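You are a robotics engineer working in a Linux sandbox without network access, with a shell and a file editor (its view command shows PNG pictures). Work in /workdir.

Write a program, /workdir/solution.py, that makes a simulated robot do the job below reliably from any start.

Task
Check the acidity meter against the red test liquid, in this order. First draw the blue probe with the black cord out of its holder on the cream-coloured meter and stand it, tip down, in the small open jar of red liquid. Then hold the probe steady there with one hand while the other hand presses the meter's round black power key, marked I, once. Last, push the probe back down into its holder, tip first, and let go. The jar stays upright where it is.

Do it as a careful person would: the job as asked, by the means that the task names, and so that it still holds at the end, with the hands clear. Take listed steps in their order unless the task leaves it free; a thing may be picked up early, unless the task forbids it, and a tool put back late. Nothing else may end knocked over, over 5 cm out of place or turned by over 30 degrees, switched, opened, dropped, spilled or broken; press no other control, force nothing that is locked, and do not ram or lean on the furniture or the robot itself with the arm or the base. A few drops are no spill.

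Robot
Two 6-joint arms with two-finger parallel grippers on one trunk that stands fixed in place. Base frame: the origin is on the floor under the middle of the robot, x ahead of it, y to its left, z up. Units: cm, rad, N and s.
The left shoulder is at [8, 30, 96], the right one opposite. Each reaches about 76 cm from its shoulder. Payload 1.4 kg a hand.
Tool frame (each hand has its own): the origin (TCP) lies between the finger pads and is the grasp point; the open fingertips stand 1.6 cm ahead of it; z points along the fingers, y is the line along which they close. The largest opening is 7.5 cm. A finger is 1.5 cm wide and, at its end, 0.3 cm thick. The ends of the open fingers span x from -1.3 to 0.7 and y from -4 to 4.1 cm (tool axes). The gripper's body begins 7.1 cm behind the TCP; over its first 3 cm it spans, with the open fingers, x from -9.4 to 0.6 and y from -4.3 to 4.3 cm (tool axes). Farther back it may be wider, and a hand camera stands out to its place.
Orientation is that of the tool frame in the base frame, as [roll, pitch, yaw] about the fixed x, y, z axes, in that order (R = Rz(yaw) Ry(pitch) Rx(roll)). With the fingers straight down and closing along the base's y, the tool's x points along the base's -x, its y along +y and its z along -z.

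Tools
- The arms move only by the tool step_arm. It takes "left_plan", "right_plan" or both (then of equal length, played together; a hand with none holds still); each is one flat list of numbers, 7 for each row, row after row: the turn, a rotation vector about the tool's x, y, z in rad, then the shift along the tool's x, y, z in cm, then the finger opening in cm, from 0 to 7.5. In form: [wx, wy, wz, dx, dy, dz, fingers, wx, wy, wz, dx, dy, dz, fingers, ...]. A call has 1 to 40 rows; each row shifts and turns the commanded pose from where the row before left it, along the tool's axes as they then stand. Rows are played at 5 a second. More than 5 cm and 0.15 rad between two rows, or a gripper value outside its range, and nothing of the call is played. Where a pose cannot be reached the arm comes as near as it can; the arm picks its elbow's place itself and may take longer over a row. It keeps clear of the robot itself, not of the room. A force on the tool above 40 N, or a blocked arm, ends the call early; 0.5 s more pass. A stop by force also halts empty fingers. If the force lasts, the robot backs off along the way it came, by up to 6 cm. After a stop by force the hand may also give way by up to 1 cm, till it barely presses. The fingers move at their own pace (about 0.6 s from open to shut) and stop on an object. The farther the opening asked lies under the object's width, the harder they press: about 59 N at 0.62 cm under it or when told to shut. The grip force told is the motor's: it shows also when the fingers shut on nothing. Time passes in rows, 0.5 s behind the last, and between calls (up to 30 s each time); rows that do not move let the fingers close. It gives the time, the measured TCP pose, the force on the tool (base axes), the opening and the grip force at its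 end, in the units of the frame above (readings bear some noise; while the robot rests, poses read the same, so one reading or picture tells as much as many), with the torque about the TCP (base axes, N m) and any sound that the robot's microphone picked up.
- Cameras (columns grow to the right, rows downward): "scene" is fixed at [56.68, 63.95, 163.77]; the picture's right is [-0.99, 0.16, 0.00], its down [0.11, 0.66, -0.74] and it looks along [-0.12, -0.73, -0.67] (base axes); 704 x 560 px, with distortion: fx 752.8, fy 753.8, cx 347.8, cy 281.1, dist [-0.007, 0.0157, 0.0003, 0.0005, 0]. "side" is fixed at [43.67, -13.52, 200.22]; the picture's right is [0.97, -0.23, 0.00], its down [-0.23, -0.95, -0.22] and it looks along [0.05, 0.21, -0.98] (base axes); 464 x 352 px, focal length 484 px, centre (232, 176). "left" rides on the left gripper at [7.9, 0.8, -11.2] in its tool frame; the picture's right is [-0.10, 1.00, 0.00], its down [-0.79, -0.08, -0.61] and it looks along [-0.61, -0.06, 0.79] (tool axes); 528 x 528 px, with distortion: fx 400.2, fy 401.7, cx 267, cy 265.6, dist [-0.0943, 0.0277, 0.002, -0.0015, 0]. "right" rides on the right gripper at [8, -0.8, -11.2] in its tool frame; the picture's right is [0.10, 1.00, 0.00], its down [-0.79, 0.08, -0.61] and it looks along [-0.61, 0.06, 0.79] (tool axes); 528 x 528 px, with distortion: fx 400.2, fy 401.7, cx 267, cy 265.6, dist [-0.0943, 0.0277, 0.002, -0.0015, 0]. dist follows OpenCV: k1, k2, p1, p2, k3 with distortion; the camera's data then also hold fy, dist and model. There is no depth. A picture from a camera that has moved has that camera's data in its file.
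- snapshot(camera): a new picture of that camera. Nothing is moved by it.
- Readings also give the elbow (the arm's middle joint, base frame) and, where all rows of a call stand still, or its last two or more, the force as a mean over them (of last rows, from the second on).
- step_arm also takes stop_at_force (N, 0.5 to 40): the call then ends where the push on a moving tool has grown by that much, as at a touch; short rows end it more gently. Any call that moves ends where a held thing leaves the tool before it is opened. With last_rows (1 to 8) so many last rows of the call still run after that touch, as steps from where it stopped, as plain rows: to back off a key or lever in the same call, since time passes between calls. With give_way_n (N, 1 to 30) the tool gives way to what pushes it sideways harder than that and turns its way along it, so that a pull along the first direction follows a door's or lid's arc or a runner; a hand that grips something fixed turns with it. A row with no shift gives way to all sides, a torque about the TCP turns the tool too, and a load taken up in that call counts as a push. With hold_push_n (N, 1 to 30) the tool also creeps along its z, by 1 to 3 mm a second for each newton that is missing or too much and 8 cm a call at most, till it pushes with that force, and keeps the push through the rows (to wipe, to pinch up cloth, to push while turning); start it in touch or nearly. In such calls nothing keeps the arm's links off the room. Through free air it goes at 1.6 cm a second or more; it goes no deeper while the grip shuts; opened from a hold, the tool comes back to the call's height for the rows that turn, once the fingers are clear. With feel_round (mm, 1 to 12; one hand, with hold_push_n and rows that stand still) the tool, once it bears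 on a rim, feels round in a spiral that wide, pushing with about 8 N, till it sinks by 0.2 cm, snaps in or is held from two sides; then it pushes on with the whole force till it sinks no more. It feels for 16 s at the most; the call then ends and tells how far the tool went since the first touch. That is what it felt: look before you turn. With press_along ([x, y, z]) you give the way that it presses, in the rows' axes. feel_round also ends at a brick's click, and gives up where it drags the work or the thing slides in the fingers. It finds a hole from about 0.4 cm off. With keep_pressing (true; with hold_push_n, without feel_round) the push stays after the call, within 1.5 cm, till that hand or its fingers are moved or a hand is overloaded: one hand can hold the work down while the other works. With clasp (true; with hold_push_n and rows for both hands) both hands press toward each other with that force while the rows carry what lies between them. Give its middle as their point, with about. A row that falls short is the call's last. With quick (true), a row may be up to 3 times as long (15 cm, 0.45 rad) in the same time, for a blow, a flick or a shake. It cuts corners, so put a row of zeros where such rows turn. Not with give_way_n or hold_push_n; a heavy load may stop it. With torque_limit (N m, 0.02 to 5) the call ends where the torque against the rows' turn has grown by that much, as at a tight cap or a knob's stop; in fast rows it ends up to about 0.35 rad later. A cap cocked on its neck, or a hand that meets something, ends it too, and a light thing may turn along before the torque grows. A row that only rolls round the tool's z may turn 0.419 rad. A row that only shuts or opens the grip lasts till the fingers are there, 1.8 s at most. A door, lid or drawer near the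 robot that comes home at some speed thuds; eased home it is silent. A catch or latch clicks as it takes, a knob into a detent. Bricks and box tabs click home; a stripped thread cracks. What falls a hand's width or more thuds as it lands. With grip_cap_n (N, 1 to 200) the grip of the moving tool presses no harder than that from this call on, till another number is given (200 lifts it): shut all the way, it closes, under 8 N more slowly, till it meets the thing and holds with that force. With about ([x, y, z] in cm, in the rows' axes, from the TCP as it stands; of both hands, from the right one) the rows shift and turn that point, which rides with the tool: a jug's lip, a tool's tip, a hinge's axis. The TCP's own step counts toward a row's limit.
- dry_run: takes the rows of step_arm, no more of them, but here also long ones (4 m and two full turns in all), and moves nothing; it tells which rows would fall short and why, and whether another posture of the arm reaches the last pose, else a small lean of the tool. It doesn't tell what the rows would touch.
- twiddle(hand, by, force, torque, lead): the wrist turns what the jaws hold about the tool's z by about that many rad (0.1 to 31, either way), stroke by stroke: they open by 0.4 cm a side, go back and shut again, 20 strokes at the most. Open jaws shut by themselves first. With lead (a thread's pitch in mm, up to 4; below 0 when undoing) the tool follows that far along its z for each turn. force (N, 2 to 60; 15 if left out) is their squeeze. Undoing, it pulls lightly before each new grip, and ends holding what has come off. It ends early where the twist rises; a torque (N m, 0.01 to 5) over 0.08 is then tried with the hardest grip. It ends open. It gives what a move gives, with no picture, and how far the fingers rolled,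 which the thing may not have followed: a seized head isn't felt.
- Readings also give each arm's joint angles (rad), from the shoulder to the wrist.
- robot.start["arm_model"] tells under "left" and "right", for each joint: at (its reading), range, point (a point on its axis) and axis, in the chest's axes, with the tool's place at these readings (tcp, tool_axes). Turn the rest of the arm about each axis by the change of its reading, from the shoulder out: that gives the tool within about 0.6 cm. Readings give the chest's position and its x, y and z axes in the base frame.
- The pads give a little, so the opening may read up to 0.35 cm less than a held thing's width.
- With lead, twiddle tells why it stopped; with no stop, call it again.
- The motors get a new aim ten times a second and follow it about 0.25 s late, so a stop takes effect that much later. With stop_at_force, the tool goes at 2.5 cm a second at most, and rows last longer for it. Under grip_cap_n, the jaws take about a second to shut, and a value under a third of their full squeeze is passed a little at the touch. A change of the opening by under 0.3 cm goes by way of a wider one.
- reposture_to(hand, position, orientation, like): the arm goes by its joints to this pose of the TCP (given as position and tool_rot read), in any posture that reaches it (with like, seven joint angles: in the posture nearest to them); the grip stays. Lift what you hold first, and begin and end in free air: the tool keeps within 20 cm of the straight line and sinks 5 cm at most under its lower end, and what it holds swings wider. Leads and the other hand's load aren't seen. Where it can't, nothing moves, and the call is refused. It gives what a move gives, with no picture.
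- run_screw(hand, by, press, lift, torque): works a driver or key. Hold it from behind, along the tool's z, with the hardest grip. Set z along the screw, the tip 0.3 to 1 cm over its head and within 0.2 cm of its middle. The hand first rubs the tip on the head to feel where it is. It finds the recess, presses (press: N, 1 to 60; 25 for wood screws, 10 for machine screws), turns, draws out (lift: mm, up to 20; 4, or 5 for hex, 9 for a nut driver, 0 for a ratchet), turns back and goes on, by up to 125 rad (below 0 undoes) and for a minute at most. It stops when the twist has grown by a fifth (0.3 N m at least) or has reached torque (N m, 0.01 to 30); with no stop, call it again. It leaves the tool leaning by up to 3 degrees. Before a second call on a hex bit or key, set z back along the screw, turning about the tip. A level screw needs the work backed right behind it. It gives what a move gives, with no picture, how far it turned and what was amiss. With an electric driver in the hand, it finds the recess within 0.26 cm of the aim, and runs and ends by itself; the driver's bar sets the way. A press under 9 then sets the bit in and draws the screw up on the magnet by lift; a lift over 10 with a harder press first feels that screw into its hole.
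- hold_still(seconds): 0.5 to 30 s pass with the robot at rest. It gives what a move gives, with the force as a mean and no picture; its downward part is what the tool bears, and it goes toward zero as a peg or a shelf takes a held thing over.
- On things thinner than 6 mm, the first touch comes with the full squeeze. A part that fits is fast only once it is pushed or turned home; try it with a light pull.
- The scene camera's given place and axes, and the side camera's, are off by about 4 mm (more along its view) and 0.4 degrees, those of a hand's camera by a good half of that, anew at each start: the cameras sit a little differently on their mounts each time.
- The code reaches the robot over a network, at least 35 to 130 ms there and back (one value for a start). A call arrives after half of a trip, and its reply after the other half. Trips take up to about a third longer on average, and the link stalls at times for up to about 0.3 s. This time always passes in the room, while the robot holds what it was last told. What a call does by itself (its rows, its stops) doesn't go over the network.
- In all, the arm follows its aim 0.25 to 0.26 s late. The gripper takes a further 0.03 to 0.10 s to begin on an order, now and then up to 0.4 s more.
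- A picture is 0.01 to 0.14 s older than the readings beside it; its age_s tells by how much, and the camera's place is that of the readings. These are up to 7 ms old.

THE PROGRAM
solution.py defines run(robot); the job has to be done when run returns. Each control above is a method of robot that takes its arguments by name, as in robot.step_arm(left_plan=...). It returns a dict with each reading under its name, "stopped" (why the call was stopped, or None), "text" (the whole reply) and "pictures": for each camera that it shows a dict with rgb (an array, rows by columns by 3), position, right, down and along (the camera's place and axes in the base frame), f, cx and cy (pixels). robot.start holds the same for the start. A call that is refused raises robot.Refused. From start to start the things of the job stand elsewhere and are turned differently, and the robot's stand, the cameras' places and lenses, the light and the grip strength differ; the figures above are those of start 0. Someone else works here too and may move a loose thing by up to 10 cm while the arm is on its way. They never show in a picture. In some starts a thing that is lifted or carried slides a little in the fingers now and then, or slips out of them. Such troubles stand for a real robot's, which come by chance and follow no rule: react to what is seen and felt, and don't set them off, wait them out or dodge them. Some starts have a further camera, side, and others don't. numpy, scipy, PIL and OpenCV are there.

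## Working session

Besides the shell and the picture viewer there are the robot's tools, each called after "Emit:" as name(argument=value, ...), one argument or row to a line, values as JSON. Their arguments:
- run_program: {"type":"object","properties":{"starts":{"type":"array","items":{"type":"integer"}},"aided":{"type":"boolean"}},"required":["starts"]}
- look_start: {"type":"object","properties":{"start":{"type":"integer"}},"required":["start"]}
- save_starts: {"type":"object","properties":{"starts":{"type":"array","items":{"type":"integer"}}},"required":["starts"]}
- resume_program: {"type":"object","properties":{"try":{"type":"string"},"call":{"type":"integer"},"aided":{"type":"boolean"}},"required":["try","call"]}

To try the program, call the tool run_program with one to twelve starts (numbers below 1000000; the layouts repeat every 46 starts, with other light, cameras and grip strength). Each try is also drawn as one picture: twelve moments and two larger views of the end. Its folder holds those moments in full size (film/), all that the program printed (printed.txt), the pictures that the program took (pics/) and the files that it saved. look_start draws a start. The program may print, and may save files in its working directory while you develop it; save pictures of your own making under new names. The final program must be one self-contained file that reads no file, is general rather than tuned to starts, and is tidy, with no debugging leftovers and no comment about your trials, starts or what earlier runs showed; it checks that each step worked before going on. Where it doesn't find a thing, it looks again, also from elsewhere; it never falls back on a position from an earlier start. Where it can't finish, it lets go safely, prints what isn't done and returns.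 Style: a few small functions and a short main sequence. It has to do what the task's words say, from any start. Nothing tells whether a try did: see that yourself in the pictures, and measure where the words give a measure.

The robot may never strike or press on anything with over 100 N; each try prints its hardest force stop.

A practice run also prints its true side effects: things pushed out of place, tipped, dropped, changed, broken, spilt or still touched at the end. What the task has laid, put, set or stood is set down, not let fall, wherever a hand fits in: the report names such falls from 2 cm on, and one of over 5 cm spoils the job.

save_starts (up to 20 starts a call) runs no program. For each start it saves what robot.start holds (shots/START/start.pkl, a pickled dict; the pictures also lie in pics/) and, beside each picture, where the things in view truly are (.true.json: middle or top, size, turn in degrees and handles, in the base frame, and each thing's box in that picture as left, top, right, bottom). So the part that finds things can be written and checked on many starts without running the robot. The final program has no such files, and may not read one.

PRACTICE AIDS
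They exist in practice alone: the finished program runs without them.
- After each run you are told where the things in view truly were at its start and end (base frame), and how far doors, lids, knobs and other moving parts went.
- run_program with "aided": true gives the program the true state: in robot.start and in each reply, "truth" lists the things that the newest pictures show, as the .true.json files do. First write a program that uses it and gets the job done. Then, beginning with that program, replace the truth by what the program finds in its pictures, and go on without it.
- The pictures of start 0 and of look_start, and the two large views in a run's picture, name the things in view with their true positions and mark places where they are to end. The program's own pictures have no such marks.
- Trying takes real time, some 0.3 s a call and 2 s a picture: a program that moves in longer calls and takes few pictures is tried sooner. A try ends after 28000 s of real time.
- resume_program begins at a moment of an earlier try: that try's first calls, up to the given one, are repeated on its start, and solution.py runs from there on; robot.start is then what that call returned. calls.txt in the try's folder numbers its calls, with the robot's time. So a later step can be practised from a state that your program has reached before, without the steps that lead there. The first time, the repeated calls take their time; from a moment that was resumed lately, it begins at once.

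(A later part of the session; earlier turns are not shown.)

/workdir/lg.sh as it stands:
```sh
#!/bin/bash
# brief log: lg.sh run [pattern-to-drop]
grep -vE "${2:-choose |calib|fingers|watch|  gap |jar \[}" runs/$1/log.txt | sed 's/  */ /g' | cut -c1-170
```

```bash
cd /workdir && cat exp_key3.py && ls runs && ./lg.sh 011_start0 | tail -130
```

```text
"""Check the acidity meter: probe into the red liquid, power key, probe back into its holder.

Lengths are in cm and poses are 4x4 matrices in the base frame. The meter's frame has its origin
on the bench under the holder, x towards the meter's back and z up. The probe's frame has its
origin at the tip and z towards the cord.
"""
import cv2
import numpy as np
from scipy.optimize import least_squares
from scipy.spatial.distance import cdist
from scipy.spatial.transform import Rotation

X, Y, Z = np.eye(3)
BENCH = 90.0
RANDOM = np.random.default_rng(0)


class Trouble(Exception):
    """A step did not work."""


# ---------------------------------------------------------------- geometry

def unit(v):
    return v / np.maximum(np.linalg.norm(v, axis=-1, keepdims=True), 1e-9)


def frame(place=(0, 0, 0), axes=np.eye(3)):
    place = np.asarray(place, float)
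    pose = np.zeros(np.broadcast_shapes(place.shape[:-1], axes.shape[:-2]) + (4, 4))
    pose[..., :3, :3], pose[..., :3, 3], pose[..., 3, 3] = axes, place, 1
    return pose


def turn(vector):
    return frame(axes=Rotation.from_rotvec(vector).as_matrix())


def about(axis, angle):
    """Rotation about a coordinate axis, for any array of angles."""
    k, angle = np.cross(np.eye(3), axis), np.asarray(angle)[..., None, None]
    return frame(axes=np.eye(3) + np.sin(angle) * k + (1 - np.cos(angle)) * (k @ k))


def nudge(x, pivot=(0, 0, 0)):
    """Shift x[:3] and rotation vector x[3:6] about a pivot."""
    return frame(x[..., :3] + pivot) @ turn(x[..., 3:6]) @ frame(np.negative(pivot))


def apply(pose, points):
    points = np.asarray(points, float)
    moved = points @ np.swapaxes(pose[..., :3, :3], -1, -2)
    return moved + (pose[..., :3, 3] if points.ndim == 1 else pose[..., None, :3, 3])


def ring(radius, count=24):
    angle = np.arange(count) * 2 * np.pi / count
    return radius * (np.outer(np.cos(angle), X) + np.outer(np.sin(angle), Y))


def search(cost, spread, count=600, rounds=7):
    """The offset within +-spread of least cost, found by sampling ever closer to the best ones."""
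    tries = RANDOM.uniform(-1, 1, (count, len(spread)))
    tries[0] = 0
    for k in range(rounds):
        costs = np.concatenate([cost(part * spread) for part in np.array_split(tries, len(tries) // 500 + 1)])
        best = tries[np.argsort(costs)[:15]]
        fresh = np.repeat(best, 20, axis=0) + RANDOM.normal(size=(300, len(spread))) * 0.25 * 0.6 ** k
        tries = np.vstack([best, np.clip(fresh, -1, 1)])
    return best[0] * spread


# ---------------------------------------------------------------- shapes of the things

FACE = frame((-4.03, -5.1, 3.45)) @ about(Y, -0.376)  # on the power key, z out of the sloped face
CASE = np.array([(x, y, z) for y in (-2.14, -13.09)
                 for x, z in ((-6.91, 0.7), (-6.91, 2.15), (4.96, 6.84), (6.79, 6.84), (6.79, 0.7))])
DISPLAY = apply(FACE, [(x, y, 0.03) for x in (2.96, 6.53) for y in (1.48, -6.48)])
KEYS = [apply(FACE, ring(0.8, 14) + y * Y) for y in (0, -5)]
LIQUID = np.vstack([ring(1.9) + z * Z for z in (0.3, 3.8)])
DISC = np.vstack([ring(2.6) + z * Z for z in (0.0, 1.4)])
FINGER = np.array([[(-3.2, 3.82, -1.7), (-1.25, 3.71, 0.6), (-0.2, 3.79, 1.7)],
                   [(0.75, 3.88, 1.7), (0.75, 4.31, -0.9), (0.75, 4.64, -2.0)]])  # edges of an open finger
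SHAFT, COLLAR, GRIP = 0.565, 11.0, 12.3  # radius, and heights of the black cap's edge and middle
HOLDER_FLOOR, HOLDER_RIM, JAR_FLOOR, JAR_RIM = 0.95, 8.1, 0.4, 7.5


def border(line, eye, inside, sign=1):
    """Points along a line of a body's silhouette, with outward normals (inward if sign is -1)."""
    edges = []
    for a, b in zip(line, line[1:]):
        normal, count = unit(np.cross(b - a, a - eye)), int(np.linalg.norm(b - a) / 0.7) + 1
        normal *= sign * np.sign(normal @ (a - inside))
        edges += [(a + (b - a) * (k + 0.5) / count, normal) for k in range(count)]
    return edges


def outline(corners, eye, sign=1):
    middle = corners.mean(0)
    along = unit(middle - eye)
    across = unit(np.cross(Z, along))
    flat = (corners - eye) @ np.c_[across, np.cross(along, across)] / ((corners - eye) @ along)[:, None]
    hull = cv2.convexHull(flat.astype('f4') * 1000, returnPoints=False).ravel()
    return border(corners[np.r_[hull, hull[0]]], eye, middle, sign)


def finger_edges(eye):
    return sum((border(line, eye, finger.mean((0, 1)), -1)
                for finger in (FINGER, FINGER * (1, -1, 1)) for line in finger), [])


def meter_edges(eye):
    return outline(CASE, eye) + sum((outline(part, eye, -1) for part in [DISPLAY] + KEYS), [])


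def probe_edges(eye):
    side = unit(np.cross(Z, eye))
    front, down = np.cross(side, Z), unit(np.cross(side, eye - SHAFT * Z))
    edges = [(h * Z + s * SHAFT * side, s * side) for h in np.linspace(0.9, 10.6, 20) for s in (-1, 1)]
    for angle in np.linspace(-0.7, 0.7, 4):
        normal = np.cos(angle) * down + np.sin(angle) * side
        edges.append((SHAFT * (Z + normal), normal))
        edges.append((COLLAR * Z + 0.65 * (np.cos(angle) * front + 0.6 * np.sin(angle) * side), Z))
    return edges


# A shape is its edges as seen from a place, the tone that it stands out by, and its edges' breadth.
METER, PROBE, FINGERS = (meter_edges, 'light', 0.35, 'light'), (probe_edges, 'blue', 0.4, 'tint'), (finger_edges, 'light', 0.15, 'light')
JAR, LID = (lambda eye: outline(LIQUID, eye), 'red', 0.55, 'red'), (lambda eye: outline(DISC, eye), 'red', 0.55, 'red')
SURE = 0.62  # share of the meter's edges that must agree
DOUBT, TWITCHES = np.array([1.4, 1.4, 1.4, 0.15, 0.15, 0.15]), 1e-3 * np.eye(7, 6, -1)


# ---------------------------------------------------------------- seeing

class View:
    """A picture and its camera, whose pose may misplace things by about `doubt` cm."""

    def __init__(self, picture, doubt):
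        r, g, b = cv2.split(cv2.GaussianBlur(picture['rgb'].astype('f4'), (0, 0), 0.7))
        self.tones = dict(light=(r + g + b) / 3, blue=np.clip(2 * b - 2.5 * r, 0, None), tint=np.maximum(b - r + 25, r - g - 10),
                          red=150 * np.log((r + 25) * (np.minimum(b, g) + 25) / (g + 25) ** 2).clip(0, None))
        axes = np.column_stack([picture[k] for k in ('right', 'down', 'along')])
        self.pose = frame(picture['position'], Rotation.from_matrix(axes).as_matrix())
        self.focal = np.array([picture['f'], picture.get('fy', picture['f'])], 'f4')
        self.centre = np.array([picture['cx'], picture['cy']], 'f4')
        self.dist = [float(k) for k in picture.get('dist', [0] * 5)[:4]]
        self.doubt = doubt

    def project(self, pose, points):
        x, y, z = np.moveaxis(apply(np.linalg.inv(self.pose) @ pose, points), -1, 0)
        x, y = (np.clip(v / np.maximum(z, 0.01), -1.5, 1.5) for v in (x, y))
        k1, k2, p1, p2 = self.dist
        r = x * x + y * y
        gain = 1 + r * (k1 + k2 * r) + 2 * (p1 * y + p2 * x)
        return self.centre + self.focal * np.stack([x * gain + p2 * r, y * gain + p1 * r], -1)

    def step(self, tone, inner, outer):
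        """How much the tone falls from the inner to the outer pixels; zero outside the picture."""
        a, b = (cv2.remap(self.tones[tone], pixels.astype('f4'), None, cv2.INTER_LINEAR, borderValue=np.nan)
                for pixels in (inner, outer))
        return np.nan_to_num(a - b)

    def edges(self, shape, pose):
        eye = apply(np.linalg.inv(pose), self.pose[:3, 3])
        points, normals = map(np.array, zip(*shape[0](eye)))
        return points, normals, self.focal[0] / np.linalg.norm(points - eye, axis=1).mean()

    def misses(self, shape, poses, reach):
        """For the edge points that show within `reach` cm of the first pose: by how many pixels each pose
        misses them. Also how many points were sought."""
        points, normals, scale = self.edges(shape, poses[0])
        pixels = self.project(poses, points)
        across = unit(self.project(poses[0], points + 0.1 * normals) - pixels[0])[:, None]
        width = max(2.5, reach * scale)
        offsets = np.arange(-width, width + 0.1, 0.25)
        line = pixels[0, :, None] + offsets[:, None] * across
        fall = self.step(shape[3], line - 0.7 * across, line + 0.7 * across)
        best = (fall * np.exp(-(offsets / width / 2) ** 2)).argmax(1)
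        peak = fall[np.arange(len(best)), best]
        weight = np.maximum(fall - 0.6 * peak[:, None], 0) * (abs(offsets - offsets[best, None]) < 1.6)
        misses = ((pixels - pixels[0]) * across[:, 0]).sum(-1) - weight @ offsets / (weight.sum(1) + 1e-9)
        return misses[:, (peak > 4) & (abs(offsets[best]) < width - 0.3)], len(points)


def contrast(views, shape, pose, pivot=(0, 0, 0)):
    """Scores offsets from a pose by how well the shape's edges part the tones of the pictures."""
    models = [view.edges(shape, pose)[:2] for view in views]

    def score(x):
        poses = pose @ nudge(x, pivot)
        return np.mean([np.tanh(view.step(shape[1], view.project(poses, p - shape[2] * n),
                                          view.project(poses, p + shape[2] * n)) / 15).mean(1)
                        for view, (p, n) in zip(views, models)], axis=0)
    return score


def locate(views, shape, pose, spread, pivot=(0, 0, 0), count=3000):
    """Fit a shape within +-spread of a pose; gives the fit and each view's share of agreeing edges."""
    spread, score = np.array(spread) + 1e-6, contrast(views, shape, pose, pivot)
    # The unknowns are the shape's offset and each view's own error, all in units of their spreads.
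    scales = np.concatenate([spread] + [view.doubt * DOUBT * (len(views) > 1) for view in views])
    x = np.r_[search(lambda x: -score(x), spread, count) / spread, np.zeros(6 * len(views))]
    picks = [np.kron(np.r_[1, own], np.eye(6)) * scales for own in np.eye(len(views))]
    for reach in (0.6, 0.4, 0.3, 0.3):
        found = [view.misses(shape, pose @ nudge(pick @ x + TWITCHES, pivot), reach) for view, pick in zip(views, picks)]
        slopes = np.vstack([(m[1:] - m[0]).T / TWITCHES.max() @ pick for (m, _), pick in zip(found, picks)])
        level = np.concatenate([m[0] for m, _ in found]) - slopes @ x
        for _ in range(3):
            weighted = slopes.T / (1 + ((level + slopes @ x) / 0.8) ** 2)
            x = np.linalg.solve(weighted @ slopes + 2 * np.eye(len(x)), -weighted @ level)
    return pose @ nudge(x[:6] * spread, pivot), np.array([(abs(m[0]) < 1.2).sum() / total for m, total in found])


def register(view, meter, shift, angle):
    """Correct a view's camera pose so that it shows the meter where it is; tells whether that worked."""
    eye = apply(np.linalg.inv(meter), view.pose[:3, 3])
    seen, (share,) = locate([view], METER, meter, [shift] * 3 + [angle] * 3, eye, int(6000 * shift))
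    if share > SURE:
        view.pose, view.doubt = meter @ np.linalg.inv(seen) @ view.pose, 0.05
    return share > SURE


def find_jar(views, near, reach):
    """The jar of red liquid within reach of a place, or None. Flat red lids are set aside."""
    for _ in range(4):
        jar, shares = locate(views, JAR, near, [reach, reach, 0, 0, 0, 0], count=int(12 * reach ** 2))
        lid, _ = locate(views, LID, jar, [3, 3, 0, 0, 0, 0], count=300)
        as_jar, as_lid = (contrast(views, *fit)(np.zeros((1, 6)))[0] for fit in ((JAR, jar), (LID, lid)))
        if as_jar > as_lid:
            return jar if shares.max() > 0.4 else None
        for view in views:
            cv2.fillConvexPoly(view.tones['red'], cv2.convexHull(view.project(lid, 1.2 * DISC).astype('i4')), 0)
    return None


# ---------------------------------------------------------------- one arm

LOWEST = np.array([-2.5, -1.53, 0.34, -1.53, -1.53, -2.05])
HIGHEST = np.array([2.5, 2.05, 3.05, 1.53, 1.53, 2.05])
FRICTION = np.radians([0.15, 0.55, 0.45, 0.4, 0.22, 0.15])  # by this the joints trail their command
UPPER, FORE, CRANK = 26.4, np.hypot(6, 24.5), np.arctan2(6, 24.5)
WIDE, AJAR = 7.5, 4.5

# Balls (x, y, z, radius) that stand for a finger, the hand's body and the forearm.
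FINGER_BALLS = np.array([(0.2, 0.2, 1, 0.8), (-0.7, 0.3, -0.7, 1.5), (-1.6, 0.5, -3, 2.3),
                         (-1.8, 0.3, -5.8, 2.6), (-6.5, 0.3, -5.8, 2.9)])
HAND_BALLS = np.array([(x, y, -7.5, 2.8) for x in (-2, -7) for y in (-2, 2)]
                      + [(-4.4, 0, z, 3.4) for z in (-11.5, -15, -18)] + [(-10.5, 0, -16.6, 4)]
                      + [(x, 0, -11.8, 1.3) for x in (1, 3.2, 5.3)])
FOREARM_BALLS = np.array([(0, 0, 0, 5), (-6, 0, 6, 4), (-6, 0, 12, 3.5), (-6, 0, 18, 3.5), (-6, 0, 24.5, 4.5)])
PROBE_BALLS = np.array([(0, 0, z, 0.6) for z in (0.6, 3, 6, 9)] + [(0, 0, z, 1.3) for z in (11.5, 14, 17)])


def pitched(pitch):
    """A hand that points along x and down by pitch, its camera below it."""
    return about(Y, np.pi / 2 + pitch)


def place_balls(pose, balls):
    centres = apply(pose, balls[:, :3])
    return np.concatenate([centres, np.broadcast_to(balls[:, 3:], centres.shape[:-1] + (1,))], -1)


class Arm:
    """Kinematics, calibration and motion of one arm. Joint angles are as the motors read them."""

    def __init__(self, robot, name, side):
        self.robot, self.name, self.side = robot, name, side
        self.base = np.array([6, 30 * side, 96.0])
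        self.bias, self.sightings = np.zeros(9), []  # errors of the six joints and of the base
        self.opening, self.held = WIDE, None  # held: the probe's pose in the tool frame
        self.read(robot.start)
        self.sent, self.aim = self.reading, self.q
        self.mount = self.given_mount = np.linalg.inv(self.reading) @ View(robot.start['pictures'][name], 0).pose
        self.home = self.joints(frame((24, 40 * side, 115)) @ about(Z, 0.3 * side) @ pitched(1.0))[0]

    def read(self, reply):
        axes = Rotation.from_euler('xyz', reply[self.name + '_tool_rot']).as_matrix()
        self.gap = reply[self.name + '_opening']
        self.note(frame(reply[self.name + '_position'], axes))

    def note(self, reading):
        self.reading, self.q = reading, self.joints(reading, np.zeros(9))[0]

    def links(self, q=None, bias=None):
        """Poses of the forearm and the tool."""
        bias = self.bias if bias is None else bias
        a = np.moveaxis((self.q if q is None else q) + bias[:6], -1, 0)
        forearm = (frame(self.base + bias[6:]) @ about(Z, a[0]) @ frame(2 * X) @ about(Y, a[1])
                   @ frame(UPPER * Z) @ about(Y, a[2]))
        return forearm, (forearm @ frame((-6, 0, 24.5)) @ about(Y, a[3]) @ frame(7.4 * Z)
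                         @ about(X, a[4]) @ about(Z, a[5]) @ frame((4.4, 0, 16.63)))

    def tool(self, q=None, bias=None):
        return self.links(q, bias)[1]

    def joints(self, tool, bias=None):
        """Joint angles for tool poses, and the reach to spare in cm (negative where out of reach)."""
        bias = self.bias if bias is None else bias
        x, y, z = np.moveaxis(apply(tool, (-4.4, 0, -16.63)) - self.base - bias[6:], -1, 0)
        swing = np.arctan2(y, x)
        m = about(Z, -swing) @ tool
< truncated lines 304-388 >
...r(self, by):
        """Command the tool down by the shoulder alone: near the bench that leaves its place as it is."""
        return self.steer(0 * Z, self.tool()[:3, 3] - by * Z, [1], [2])

    def bears(self):
        """Whether something holds the tool up against its command."""
        return (self.aim - self.q)[1] > 3.3 * FRICTION[1]

    def level(self, point, height, within=0.35):
        """Bring a point of the tool to a height, or as far down as it will go."""
        for _ in range(8):
            miss = apply(self.tool(), point)[2] - height
            if miss < -within or miss > within and not self.bears():
                self.lower(np.clip(0.7 * miss, -3, 0.6))

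    def fingers(self, opening):
        self.opening = opening
        self.send([], rest=6, grip_cap_n=35)

import time
def run(robot):
    arm=Arm.__new__(Arm); arm.robot,arm.name,arm.side=robot,'right',-1
    arm.base=np.array([6,-30,96.]);arm.bias=np.zeros(9);arm.opening=0;arm.held=None
    arm.read(robot.start); arm.aim=arm.q+np.radians([.2,1.5,-.4,.7,.2,0]); arm.sent=arm.tool(arm.aim)
    M=frame((68.5,-2.4,90)); v=View(robot.snapshot(camera='scene')['pictures']['scene'],.5); register(v,M,1.2,.016)
    grid=np.stack(np.meshgrid(np.linspace(3.4,6.1,30),np.linspace(-6,1,70),0),-1)[:,:,0]
    px=v.project(M@FACE,grid).astype('f4')
    def lit():
        l=cv2.remap(View(robot.snapshot(camera='scene')['pictures']['scene'],0).tones['light'],px,None,cv2.INTER_LINEAR)
        return np.mean(l<.75*np.median(l))>.04
    S=[lit()]
    def flip():
        S.append(lit()); return S[-1]!=S[-2]
    j=np.eye(6)[1]/62
    def go(ds,way=j): return 'click' in arm.send(arm.aim+np.outer(ds,way))
    def series(name,f,n): print(name,''.join(('c' if f(k) else '')+('X' if flip() else '.') for k in range(n)),flush=True)
    series('zero',lambda k:go([0,0]),10)
    series('tiny',lambda k:go(np.array([.02,.04])*(-1)**k),16)
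    go([-3.5,-7]); flip()
    # calibrate on the meter, then take the rolled pose
    arm.side=-1; arm.sightings=[]; arm.fingers(WIDE)
    p=robot.snapshot(camera='right')['pictures']['right']; arm.read(robot.hold_still(seconds=.5))
    arm.mount=np.linalg.inv(arm.reading)@View(p,0).pose
    w=View(p,0); tool,(sh,)=locate([w],FINGERS,arm.tool(),[.8,.8,.8,0,0,0]); arm.mount=np.linalg.inv(tool)@w.pose
    def cal(wide):
        w=View(robot.snapshot(camera='right')['pictures']['right'],0); w.pose=arm.tool()@arm.mount
        ok=register(w,M,*((2.5,.11) if wide else (.8,.04)))
        if ok: arm.calibrate(w.pose,apply(M,CASE))
        print('cal',ok,flush=True)
    key=apply(M,FACE[:3,3]); h=arm.heading(key)
    def hand(pitch,roll): return about(Z,h)@pitched(pitch)@about(Z,roll)
    arm.glide(frame(key+(-10,-4,10))@hand(.8,0),3); cal(1)
    arm.glide(frame(key+(-9,-4,8))@hand(.6,-1.5),3); cal(0)
    H=hand(.5,-1.5); side=-np.sign(H[2,1]); way=side*H[:3,1]
    def end(o): return np.array((.3,side*(o/2+.2),1.7))
    on=frame(key)@H@frame(-end(3.5))
    arm.fingers(0); arm.glide(frame(3*Z)@on,2); cal(0); arm.glide(on,1)
    def opening(o,rest=3):
        arm.opening=o; t=arm.send([],rest=rest); return [l[7:] for l in t.split('\n') if l.startswith('heard')]
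    def place():
        arm.glide(frame(1.5*Z)@on); arm.glide(frame(RANDOM.uniform(-.15,.15,3))@on,.6)
        tip=apply(arm.tool(),end(0)); n=(M@FACE)[:3,2]; t=(key-tip)@n/(way@n)
        return 2*t,apply(np.linalg.inv(M@FACE),tip+t*way)[:2].round(1)
    for n in range(36):
        o0,at=place(); flip(); kind=('steps','steps','once')[n%3]
        if kind=='steps':
            o=o0-1.2; c=opening(o,4)
            while not c and o<o0+2.4: o+=.32; c=opening(o)
        else: opening(o0-1,4); o=o0+1.4; c=opening(o)
        a=flip(); c2=opening(0,4); b=flip()
        print(kind,at,round(o-o0,1),c,'ok' if a else 'NOFLIP',c2,'FLIP' if b else '',flush=True)
004_start0
005_start0
006_start0
006_start3
006_start31
006_start4
007_start12
008_start12
009_start0
009_start4
010_start0
010_start4
011_start0
011_start4
012_start0
013_start0
014_start0
015_start0
016_start0
017_start0
018_start0
019_start0
020_start0
 0 0 survey
 1 3 follow l [ 24.15 40.06 115.23] [17. 57. 0.] lag [ 0.1 -0.5 -0.1 -0.1 0.1 0.2] gap 7.5 err [0.15 0.06 0.23]
 2 6 follow r [ 23.96 -40.01 115.2 ] [-17. 57. -0.] lag [ 0.4 -0.2 -0.4 -0.2 0. 0.3] gap 7.5 err [-0.04 -0.01 0.2 ]
 7 15 follow l [-12.24 3.31 13. ] [-49. 40. -1.] lag [-0.2 0.7 -0.5 0. 0.1 0.1] gap 7.5 err [ 0.1 -0.01 0.19]
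 11 19 follow l [-15.3 -1.83 13.22] [-15. 42. 2.] lag [-0.3 0.3 0.1 -0.2 -0.5 -0.2] gap 7.5 err [ 0.01 0.11 -0.02]
 15 27 follow l [-44.52 42.76 24.89] [17. 58. -1.] lag [-0.2 0.1 -0.2 0.8 0.1 -0.1] gap 7.5 err [-0.14 0.04 -0.04]
 16 34 follow r [-11.7 -7.75 12.54] [-2. 47. -1.] lag [ 0.3 0.8 -0. -0.1 0.5 0.2] gap 7.5 err [0.19 0.05 0.53]
 20 40 follow r [-16.3 -16.15 16.6 ] [21. 49. -2.] lag [-0.2 -1.2 1.3 -1.1 -0.3 -0.4] gap 7.5 err [ 0.08 0.02 -0.07]
 24 46 follow r [-44.98 -35.99 24.83] [-14. 59. 8.] lag [ 0.1 -0.2 0.3 0.3 -0.1 0.3] gap 7.5 err [-0.17 0.02 0.05]
 24 46 choose_carrier
 25 53 follow r [-16.11 -14.5 17.56] [41. 55. 2.] lag [ 0.2 0.9 -0.4 -0.1 0. -0.2] gap 7.5 err [0.07 0.02 0.39]
 25 53 take left
 27 64 follow l [-6.16 1.74 13.96] [-15. 7. 0.] lag [-0.2 0.7 0.3 -0.8 -0.1 -0.2] gap 4.47 err [-0.06 0.13 -0.08]
 31 64 probe [-0. 0.05 8.47] tip [ 0.04 -0.01 0.97] tilt 0.6 [0.31 0.44 0.46 0.67] TRUE [0. 0. 8.5] tilt 0
 32 71 follow l [-0.41 0.26 13.49] [-14. 7. -0.] lag [ 0.2 0.8 -0.6 0.4 0.4 -0.3] gap 4.47 err [-0.03 0.08 0.18]
 33 74 draw left
 34 80 follow l [-0.2 0.16 8.82] [-15. 6. -0.] lag [-0.1 0.5 -1. 0.2 -0. 0.1] gap 1.41 err [-0.03 0.04 -0.57]
 35 82 steer l [1] [-0.17 0.21 9.14] [-14. 6. -0.] lag [-0.2 -0.1 -0.2 -0.4 0. 0.1] gap 1.41
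 39 82 probe [-0.21 0.07 16.45] tip [-0.34 0.1 8.95] tilt 1.0 [0.58 1. 0.98 0.25] TRUE [-0.2 0. 16.5] tilt 1
 39 82 stand_in_jar left
 40 89 follow r [-44.93 -36.52 24.92] [-14. 59. 8.] lag [ 0.6 -0.4 0.4 -0.5 0.9 0.6] gap 7.5 err [-0.1 -0.04 0.04]
 42 100 follow l [-15.77 16.56 8.77] [-20. 6. -0.] lag [-0.4 -0.8 -0. -0. 0.2 -0.2] gap 1.41 err [-0. 0.2 -0.72]
 43 102 steer l [1] [-15.88 16.56 9.11] [-20. 6. -0.] lag [-0.4 -0.9 0. -0.3 -0.1 -0.2] gap 1.41
 44 108 follow r [-25.79 4.66 16.44] [49. 42. -0.] lag [ 0.3 0.6 -0.1 -0.4 0. -0. ] gap 7.5 err [ 0.19 -0.06 0.3 ]
 48 108 probe [-15.7 16.76 16.71] tip [-15.77 16.75 9.21] tilt 0.5 [0.5 1. 0.96 0.73] TRUE [-15.8 16.5 16.6] tilt 0
 49 117 follow l [-15.54 16.36 0.41] [-20. 6. 0.] lag [-0.2 0.4 0.4 -0.3 -0.3 0.1] gap 1.41 err [ 0.02 0.04 -0.19]
 50 118 steer l [1] [-15.46 16.3 0.41] [-20. 5. 0.] lag [-0.2 0.4 0.3 0.2 -0.3 0.2] gap 1.41
 51 119 steer l [1] [-15.42 16.25 0.4 ] [-20. 5. 0.] lag [-0.2 0.4 0.3 0.3 -0.3 0.1] gap 1.41
 55 119 probe [-15.25 15.57 7.99] tip [-15.51 14.45 0.58] tilt 8.8 [0.12 0.48 0.75 0.23] TRUE [-15.3 16. 7.9] tilt 0
 55 119 press_key right
 56 124 follow r [-13.78 -9.11 13.12] [ 2. 49. -2.] lag [-0.2 0.8 -0.4 0.1 0.4 0.4] gap 7.5 err [-0.13 -0.02 0.19]
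 59 124 poke right
 61 132 follow r [-5.36 -5.33 9.96] [ 6. 31. -2.] lag [ 0.2 1.2 -0.7 0. 0.1 -0.2] gap 0.0 err [-0.22 -0.15 -0.01]
 65 135 follow r [-5.2 -5.24 7.19] [ 6. 31. -2.] lag [ 0.2 0.7 1. -1.3 0.1 -0.2] gap 0.0 err [-0.06 -0.06 0.23]
 66 137 steer r [1] [-5.21 -5.23 6.79] [ 6. 31. -2.] lag [ 0.2 1. 0. -0.2 0.2 -0.2] gap 0.0
 66 137 press [ 0.6 -0.05 1.73] False
 67 138 steer r [1] [-5.17 -5.17 6.28] [ 6. 31. -2.] lag [ 0.1 0.9 -0.1 0.2 0.1 0. ] gap 0.0
 67 138 press [ 0.44 -0. 1.24] False
 68 140 steer r [1] [-5.19 -5.22 5.9 ] [ 6. 32. -2.] lag [ 0.2 0.9 -0. -0. 0.2 -0.1] gap 0.0
 68 140 press [ 0.27 -0.06 0.88] False
 69 141 steer r [1] [-5.22 -5.21 5.55] [ 6. 32. -2.] lag [ 0.2 1.2 -0.5 0.5 0.3 -0. ] gap 0.0
 69 141 press [ 0.11 -0.05 0.57] False
 70 143 steer r [1] [-5.3 -5.23 5.1 ] [ 6. 32. -3.] lag [ 0.1 1.1 -0.4 0. 0.1 -0.1] gap 0.0
 70 143 press [-0.16 -0.07 0.18] False
 71 144 steer r [1] [-5.17 -5.17 4.96] [ 6. 32. -3.] lag [ 0.1 1.2 -0.4 0.6 0.1 -0.1] gap 0.0
 71 144 press [-0.08 -0.01 -0. ] False
 72 146 TEXT heard: click
 72 146 steer r [1] [-5.09 -5.26 4.84] [ 6. 32. -3.] lag [ 0.2 1.5 -0.4 0.7 0.2 -0. ] gap 0.0
 72 146 press [-0.05 -0.1 -0.14] True
 73 150 steer r [1] [-5.32 -5.42 7.89] [ 6. 30. -2.] lag [ 0.3 -1.1 -0.5 -0.1 0.2 0. ] gap 0.0
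 75 157 follow r [-12.41 -8.04 12.32] [-1. 51. -1.] lag [ 0.4 -0.2 -1.7 0.9 -0.1 -0. ] gap 7.47 err [-0.07 -0.19 -0.33]
 78 157 display 0.0 0.0
 78 157 lift_from_jar left
 79 164 follow l [-15.71 14.57 9.17] [-20. 6. 0.] lag [-0.3 -0.9 -1. 0.3 -0.4 0. ] gap 1.41 err [ 0.01 0.03 -0.82]
 79 164 put_back left
 79 164 line_up left
 80 171 follow r [-44.96 -36.65 24.87] [-15. 59. 8.] lag [ 0.4 0. -0.1 -0.3 -0.3 0. ] gap 7.47 err [-0.28 -0.07 -0.06]
 82 182 follow l [-0.09 0.19 9.58] [-11. 5. 9.] lag [-0.2 0.6 -0.7 0.2 -0.2 -0.1] gap 1.41 err [ 0.03 0.12 -0.31]
 83 188 follow r [-18.93 -12.99 14.77] [15. 43. -2.] lag [ 0.3 1.1 -0.5 -0.2 0.2 -0.1] gap 7.47 err [-0.23 -0.23 -0.14]
 87 188 probe [-0.13 0.68 16.98] tip [0.15 1.74 9.56] tilt 8.4 [0.54 1. 0.9 0.75] TRUE [-0.1 0.6 17. ] tilt 9
 88 192 follow l [-0.02 0.09 8.54] [-14. 6. 1.] lag [ 0.3 -1.2 -0.3 0.1 0.6 -0.3] gap 1.41 err [ 0.15 -0.09 -1.25]
 89 194 steer l [3, 4] [-0.03 0.04 8.58] [-15. 6. 0.] lag [ 0.1 -1.1 -0.4 -0.1 0.2 -0.3] gap 1.41
 90 195 steer l [1] [-0.11 0.16 8.85] [-15. 6. 0.] lag [ 0.1 -1.3 -0.4 -0.4 0.1 -0.4] gap 1.41
 91 197 steer l [1] [-0.15 0.07 9.14] [-15. 6. 0.] lag [ 0.1 -1.5 -0.2 -0.6 0. -0. ] gap 1.41
 95 197 probe [-0.06 -0.25 16.51] tip [-0.14 -0.26 9.01] tilt 0.6 [0.56 1. 0.98 0.33] TRUE [-0.1 -0.3 16.6] tilt 0
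 96 199 steer l [3, 4] [-0.21 -0.16 9.39] [-15. 5. -0.] lag [-0. -1.4 0. -0.7 -0.6 -0. ] gap 1.41
 97 201 steer l [3, 4] [-0.11 0.03 9.55] [-14. 5. -0.] lag [ 0. -1.4 0.3 -1.2 -0.2 0. ] gap 1.41
 98 202 steer l [3, 4] [ 0.08 -0. 9.82] [-13. 5. -0.] lag [ 0.1 -1.4 0.3 -0.8 -0.1 -0. ] gap 1.41
102 202 probe [ 0.14 0.03 17.32] tip [ 0.18 -0.05 9.82] tilt 0.7 [0.54 1. 0.98 0.42] TRUE [ 0.2 0. 17.4] tilt 1
103 205 steer l [1] [ 0.02 -0.04 9.28] [-14. 5. -0.] lag [ 0. -0.9 -0.7 -0.2 -0.3 -0. ] gap 1.41
104 206 steer l [1] [0.06 0.02 9.46] [-13. 5. -0.] lag [ 0. -0.4 -0.4 -0.4 -0.1 -0. ] gap 1.41
105 208 steer l [1] [0.07 0.02 9.4 ] [-13. 5. -0.] lag [ 0. 0. -0.2 -0.5 -0.1 -0.1] gap 1.41
106 209 steer l [1] [0.12 0.03 9.16] [-13. 5. -0.] lag [-0. 0.4 -0.4 -0.3 -0.2 -0.1] gap 1.41
107 211 steer l [1] [0.11 0.02 8.65] [-13. 5. 0.] lag [-0. 0.7 -0.9 0.1 -0.1 -0.1] gap 1.41
108 212 steer l [1] [0.11 0.02 8.09] [-13. 6. 0.] lag [-0. 0.7 -0.9 -0. -0.2 -0. ] gap 1.41
109 214 steer l [1] [ 0.18 -0.06 7.88] [-13. 6. 0.] lag [ 0. 0.9 -0.6 0. -0.1 -0. ] gap 1.41
110 216 steer l [1] [ 0.43 -0.26 7.87] [-13. 5. 0.] lag [ 0.1 0.8 0. 0.5 -0.1 -0.1] gap 1.41
114 216 probe [ 0.69 -0.18 15.55] tip [ 0.68 -0.21 8.05] tilt 0.2 [0.56 1. 0.98 0.42] TRUE [ 0.7 -0.2 15.6] tilt 0
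114 216 inserted 0.6926391231860988 0.0487345195316351
115 218 steer l [1] [ 0.5 -0.19 8.13] [-13. 5. 0.] lag [ 0. -0.1 0.1 0.4 -0.1 0. ] gap 1.41
116 220 steer l [1] [ 0.54 -0.23 8.18] [-14. 5. -0.] lag [ 0. -0.8 -0. 0.7 -0.2 0. ] gap 1.41
117 222 steer l [1] [ 0.44 -0.13 8.24] [-13. 5. 0.] lag [ 0. -1.4 -0.1 0.4 -0.1 0.1] gap 1.41
118 224 steer l [1] [0.2 0.01 8.55] [-13. 6. 0.] lag [ 0. -1.6 -0.2 -0.4 -0.1 0.1] gap 1.41
119 225 steer l [1] [0.19 0.04 9.22] [-13. 5. -0.] lag [ 0. -1.5 -0.3 -0.3 -0. 0.1] gap 1.41
119 225 line_up left
120 231 follow r [-44.86 -36.91 25.02] [-14. 59. 8.] lag [ 0.9 -0.3 -0.6 0.3 0.4 0.5] gap 7.47 err [-0.22 -0.13 0.02]
121 239 follow l [-0.12 0.29 8.97] [-13. 6. 0.] lag [-0.4 0.6 -0.9 0.5 -0.5 -0.1] gap 1.41 err [ 0.08 0.18 -0.92]
122 246 follow r [-19.93 -8.45 12.66] [ 8. 35. -1.] lag [ 0.3 1. -0.1 -0.3 0.2 0.1] gap 7.47 err [-0.14 -0.2 -0.02]
126 246 probe [ 0.16 0.4 16.21] tip [0.07 0.46 8.71] tilt 0.8 [0.48 0.88 0.98 0.35] TRUE [ 0.2 0.4 16.3] tilt 1
127 248 steer l [3, 4] [-0.14 0.07 8.5 ] [-14. 6. 0.] lag [-0.2 0.1 -0.4 0.2 -0.1 0.1] gap 1.41
128 250 steer l [3, 4] [-0.16 0.07 8.56] [-14. 6. 0.] lag [-0.2 0.2 -0.3 -0.3 -0. 0. ] gap 1.41
129 251 steer l [3, 4] [ 0.09 -0.09 8.85] [-14. 5. 0.] lag [-0.2 -0.1 0.2 -0.3 -0.2 0. ] gap 1.41
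130 252 steer l [3, 4] [ 0.06 -0.03 8.78] [-14. 5. 0.] lag [-0.2 -0.1 0.2 -0.2 -0.3 0. ] gap 1.41
131 254 steer l [1] [-0.01 -0.07 8.72] [-14. 6. 0.] lag [-0.2 -0.5 0.1 -0.3 -0.2 0.1] gap 1.41
132 256 steer l [1] [-0.01 -0.06 8.72] [-14. 6. 0.] lag [-0.2 -1. 0.1 -0.3 -0.3 0.1] gap 1.41
133 257 steer l [1] [ 0. -0.06 8.62] [-14. 6. 0.] lag [-0.2 -1.4 -0.2 -0. -0.2 0.1] gap 1.41
134 259 steer l [1] [-0.08 0.01 8.84] [-14. 5. 0.] lag [-0.2 -1.4 -0.8 0.1 -0.3 0.1] gap 1.41
135 260 steer l [1] [-0.16 0.05 9.39] [-14. 5. 0.] lag [-0.2 -1.6 -0. -0.6 -0.3 0.1] gap 1.41
139 260 probe [ 0.02 -0.01 16.79] tip [-0.02 -0.05 9.29] tilt 0.4 [0.46 0.94 0.96 0.4 ] TRUE [ 0. 0. 16.8] tilt 0
140 263 steer l [1] [-0.14 -0.01 9.31] [-14. 5. 0.] lag [-0.2 -1. -0.1 -0.4 -0.3 0.1] gap 1.41
141 264 steer l [1] [-0.16 -0.08 9.29] [-14. 5. 0.] lag [-0.1 -0.6 -0.1 -0.5 -0.2 0.1] gap 1.41
142 266 steer l [1] [-0.15 -0.08 9.32] [-14. 5. 0.] lag [-0.1 -0.2 0.2 -0.6 -0.2 0.1] gap 1.41
143 268 steer l [1] [-0.04 -0.15 9.01] [-14. 5. 0.] lag [-0.1 0.3 -0.6 0.3 -0.2 0.1] gap 1.41
144 269 steer l [1] [-0.1 -0.12 8.29] [-14. 6. 0.] lag [-0.1 0.4 -0.7 0.1 -0.2 0.1] gap 1.41
145 271 steer l [1] [-0.11 -0.15 7.99] [-14. 6. 0.] lag [-0.1 0.5 -0.5 0. -0.2 0.1] gap 1.41
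146 272 steer l [1] [-0.16 -0.12 7.18] [-14. 7. 1.] lag [-0.1 0.5 -0.6 -0.2 -0.3 0.1] gap 1.41
147 274 steer l [1] [-0.09 -0.16 6.6 ] [-14. 7. 1.] lag [-0.1 0.2 -0.3 -0.2 -0.2 0.1] gap 1.41
151 274 probe [ 0.31 -0.29 14.18] tip [ 0.06 -0.17 6.68] tilt 2.1 [0.48 0.79 0.9 0.23] TRUE [ 0.4 -0.3 14.3] tilt 2
151 274 inserted 0.21411070913784394 1.4190427591419308
153 284 follow l [ 0.31 -0.11 0.89] [-15. 4. 0.] lag [ 0.2 -0. 0.9 0.2 0.4 0.1] gap 1.41 err [ 0.19 -0.07 -0.06]
154 286 steer l [1] [ 0.38 -0.11 0.86] [-15. 4. 0.] lag [0.1 0.4 0.7 0.6 0.3 0. ] gap 1.41
155 288 steer l [1] [ 0.39 -0.09 0.82] [-15. 4. 0.] lag [0.1 0.9 0.5 0.7 0.2 0. ] gap 1.41
156 289 steer l [1] [ 0.41 -0.11 0.81] [-15. 4. 0.] lag [0.1 1.4 0.5 1. 0.3 0. ] gap 1.41
157 291 steer l [1] [ 0.52 -0.16 0.78] [-15. 4. 0.] lag [0.1 1.8 0.3 1.6 0.4 0. ] gap 1.41
158 292 steer l [1] [ 0.69 -0.25 0.74] [-15. 4. 0.] lag [ 0.1 1.9 0.4 2.2 0.3 -0.1] gap 1.41
160 292 METER [ 0.27 -0.1 0. ] -2.0
162 292 probe [ 0.43 -0.22 8.43] tip [ 0.21 -0.08 0.93] tilt 1.9 [0.38 0.38 0.46 0.21] TRUE [ 0.5 -0.3 8.5] tilt 0
162 292 home 0.18577962765820275 7.166421794566617
163 294 steer l [1] [ 0.07 -0.03 0.99] [-15. 4. 0.] lag [ 0.1 1.3 0.5 2.1 0.4 -0.1] gap 1.41
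163 294 let_go left
165 304 follow l [-7.59 2.24 12.54] [-16. 5. 0.] lag [-0.3 -1.3 0.1 0.3 -0.6 -0.1] gap 4.53 err [ 0.1 -0.04 -0.83]
166 313 follow l [-44.29 42.79 24.59] [17. 58. -1.] lag [ 0. 0.2 -2.1 1.7 0.1 0.1] gap 4.53 err [ 0.09 0.07 -0.34]
167 320 follow r [-44.76 -36.85 25.08] [-14. 58. 8.] lag [ 0.3 0.1 -0.9 0.6 -0. 0.1] gap 7.47 err [-0.21 0. 0.03]
```

```bash
cd /workdir && cat mock.py && cat t5.py t3.py t4.py util.py mont.py
```

```text
import sys,time,os
from util import load
src=''.join(open(f'src/{p}.py').read() for p in['a_head','b_vision','c_arm','d_job'])
dbg=open('src/z_debug.py').read()
os.makedirs('mock',exist_ok=True)
def one(s,jar=None):
    G={};exec(src,G);np=G['np'];frame=G['frame'];Rot=G['Rotation'];Z=G['Z']
    d,T=load(s);O=np.array(T['meter probe']['centre'])*[1,1,0]+[0,0,90];J=np.array(T['red buffer jar']['centre'])*[1,1,0]+[0,0,90]
    if jar is not None: J=J+jar
    class R:
        start=d
        def __init__(s): s.p={h:frame(d[h+'_position'],Rot.from_euler('xyz',d[h+'_tool_rot']).as_matrix()) for h in('left','right')};s.o={h:7.5 for h in s.p};s.t=0;s.n=0
        def rep(s):
            r=dict(stopped=None,text='',time_s=s.t,pictures=d['pictures'])
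            for h,p in s.p.items(): r.update({h+'_position':p[:3,3],h+'_tool_rot':Rot.from_matrix(p[:3,:3]).as_euler('xyz'),h+'_opening':max(s.o[h],1.45),h+'_contact_force':0})
            return r
        def step_arm(s,**kw):
            for h in s.p:
                for r in np.reshape(kw.get(h+'_plan',[]),(-1,7)):
                    assert np.linalg.norm(r[:3])<.15 and np.linalg.norm(r[3:6])<5,r
                    s.p[h]=s.p[h]@frame(r[3:6],Rot.from_rotvec(r[:3]).as_matrix());s.o[h]=r[6];s.t+=.2
            s.t+=.5;return s.rep()
        def snapshot(s,camera): s.n+=1;return s.rep()
    G['FRICTION']=G['FRICTION']*0
    class V: doubt=0
    def hv(c,arm): arm.sightings=[1];c.robot.snapshot(camera=arm.name);return V()
    def fv(c): c.robot.snapshot(camera='scene');c.robot.snapshot(camera='side');return [V(),V()]
    G['Cell'].hand_view=hv;G['Cell'].fixed_views=fv
    G['find_meter']=lambda v:frame(O);G['find_jar']=lambda *a:frame(J)
    def loc(views,shape,guess,spread,*a):
        if spread[3]>.4:
            w=O+[2,2,0]-J;w/=np.linalg.norm(w);guess=frame(J+[0,0,3.9])@G['turn'](np.cross(Z,w)*.35)@frame(-3.7*Z)
        return guess,np.ones(len(views))
    G['locate']=loc
    exec(dbg.replace("'log.txt'",f"'mock/{s}.txt'"),G)
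    r=R();t=time.time();G['run'](r)
    L=open(f'mock/{s}.txt').read().split('\n');ch=[l for l in L if ' choose ' in l]
    print(s,O[:2],J[:2].round(1),'swap' if any('change_hands' in l for l in L) else '    ','t',round(r.t),'pics',r.n,'cpu',round(time.time()-t),'gap',min([float(l.split('gap')[1].split()[0]) for l in ch]+[9]),'cost',max([float(l.split('cost')[1].split()[0]) for l in ch]+[0]),[l.split('TROUBLE')[1] for l in L if 'TROUBLE' in l],flush=True)
if __name__=='__main__':
    for s in sys.argv[1:]: one(int(s))
from t3 import *
import json
def pic(run,n):
    d=json.load(open(f'runs/{run}/pics/{n}.json')); d['rgb']=cv2.imread(f'runs/{run}/pics/{n}.png')[...,::-1].copy(); return d
if __name__=='__main__':
    d,T=load(0); print({k:v for k,v in T.items() if 'meter' in k})
import sys,time,pickle
exec(open('src/a_head.py').read()+open('src/b_vision.py').read())
from util import load,crop
from mont import mont
np.set_printoptions(precision=2,suppress=True,linewidth=160)
def show(v,pic,shape,pose,c,r=45,sc=4,tone=True):
    u=v.project(pose,np.array([c],float))[0];M=np.array([[sc,0,sc*(r-u[0])],[0,sc,sc*(r-u[1])]])
    im=np.ascontiguousarray(pic['rgb'][...,::-1]) if not tone else np.dstack([np.clip(v.tones[shape[3]]*2,0,255).astype('u1')]*3)
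    im=cv2.warpAffine(im,M,(int(2*r*sc),)*2,flags=cv2.INTER_CUBIC)
    P,N,_=v.edges(shape,pose)
    for a,b in zip(v.project(pose,P),v.project(pose,P+.15*N)):
        a=(a-u+r)*sc;b=(b-u+r)*sc;cv2.line(im,tuple(a.astype(int)),tuple(b.astype(int)),(0,255,0),1)
    return im
if __name__=='__main__':
  ims=[]
  for s in (0,5,8,9,16,24,32,40):
    d,T=load(s);v=View(d['pictures']['scene'],.5);J=frame(np.array(T['red buffer jar']['centre'])*[1,1,0]+[0,0,90])
    ims+=[show(v,d['pictures']['scene'],JAR,J,(0,0,2),35,4,t) for t in(0,1)]
    u=v.project(J,np.array([[0,0,1.5],[0,0,3.8],[6,0,0]])).round().astype(int);rgb=d['pictures']['scene']['rgb']
    c=v.project(frame(T['red screw cap']['centre']),np.array([[0,0,.7]])).round().astype(int)[0]
    print(s,[rgb[b,a] for a,b in u],rgb[min(c[1],559),min(c[0],703)])
  L=pickle.load(open('runs/008_start12/log.pkl','rb'))
  for l in [l for l in L if l['cam']=='left'][-4:]:
    v=View(l['pic'],.5);ims+=[show(v,l['pic'],JAR,frame((48.4,2.9,90)),(0,0,2),70,2,t) for t in(0,1)]
  mont(ims,'m.png',6)
import sys,time
exec(open('src/a_head.py').read()+open('src/b_vision.py').read())
from util import load
np.set_printoptions(precision=2,suppress=True,linewidth=160)
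for s in range(int(sys.argv[1]),60,2):
    d,T=load(s);t=time.time()
    V=[View(d['pictures'][c],.6) for c in('scene','side')]
    O=np.array(T['meter probe']['centre']);J=np.array(T['red buffer jar']['centre']);o=f'{s:2d} '
    F=[locate([v],METER,frame((70,0,90)),[20,35,0,0,0,.8],(0,-7,0),count=40000) for v in V];p=max(F,key=lambda f:f[1][0])[0];sh=np.array([f[1][0] for f in F])
    o+=f'{(p[:2,3]-O[:2])} {np.degrees(Rotation.from_matrix(p[:3,:3]).as_rotvec())[2]:.1f} {sh} | '
    ok=[register(v,p,1.2,.016) for v in V];o+=str(np.array(ok)*1)
    for vs in (V[:1],V[1:],V):
        import copy;vs=copy.deepcopy(vs)
        for v in vs:v.doubt=.2
        j=find_jar(vs,p@frame((-22,0,0)),32)
        o+=' None' if j is None else f' {(np.linalg.inv(p)@j)[:2,3]-(J-O)[:2]}'
    print(o,round(time.time()-t,1),flush=True)
import json,pickle,glob,numpy as np,cv2
def load(s):
    d=pickle.load(open(f'shots/{s}/start.pkl','rb'))
    T={}
    for f in glob.glob(f'shots/{s}/pics/*.true.json'):
        for t in json.load(open(f))['things']: T[t['name']]=t
    return d,T
def proj(c,P):
    P=np.atleast_2d(np.array(P,float))-np.array(c['position'])
    z=P@np.array(c['along']);x=P@np.array(c['right'])/z;y=P@np.array(c['down'])/z
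    k1,k2,p1,p2,k3=c.get('dist',[0]*5)
    r=x*x+y*y;g=1+k1*r+k2*r*r+k3*r**3
    xd=x*g+2*p1*x*y+p2*(r+2*x*x);yd=y*g+p1*(r+2*y*y)+2*p2*x*y
    return np.c_[c['cx']+c['f']*xd,c['cy']+c.get('fy',c['f'])*yd]
def crop(c,P,r,sc):
    u,v=proj(c,P)[0]
    M=np.array([[sc,0,sc*(r-u)],[0,sc,sc*(r-v)]])
    return cv2.warpAffine(np.ascontiguousarray(c['rgb'][...,::-1]),M,(int(2*r*sc),int(2*r*sc)),flags=cv2.INTER_CUBIC)
import sys,cv2,numpy as np
def mont(files,out,cols,scale=1.0,labels=None):
    ims=[cv2.imread(f) if isinstance(f,str) else f for f in files]
    h=max(i.shape[0] for i in ims);w=max(i.shape[1] for i in ims)
    rows=(len(ims)+cols-1)//cols
    M=np.zeros((rows*h,cols*w,3),np.uint8)
    for k,i in enumerate(ims):
        i=i.copy()
        if labels: cv2.putText(i,str(labels[k]),(4,18),0,0.6,(0,255,255),2)
        M[k//cols*h:k//cols*h+i.shape[0],k%cols*w:k%cols*w+i.shape[1]]=i
    if scale!=1: M=cv2.resize(M,None,fx=scale,fy=scale,interpolation=cv2.INTER_AREA if scale<1 else cv2.INTER_CUBIC)
    cv2.imwrite(out,M)
if __name__=='__main__':
    mont(sys.argv[4:],sys.argv[1],int(sys.argv[2]),float(sys.argv[3]),[f.split('/')[-1] for f in sys.argv[4:]])
```

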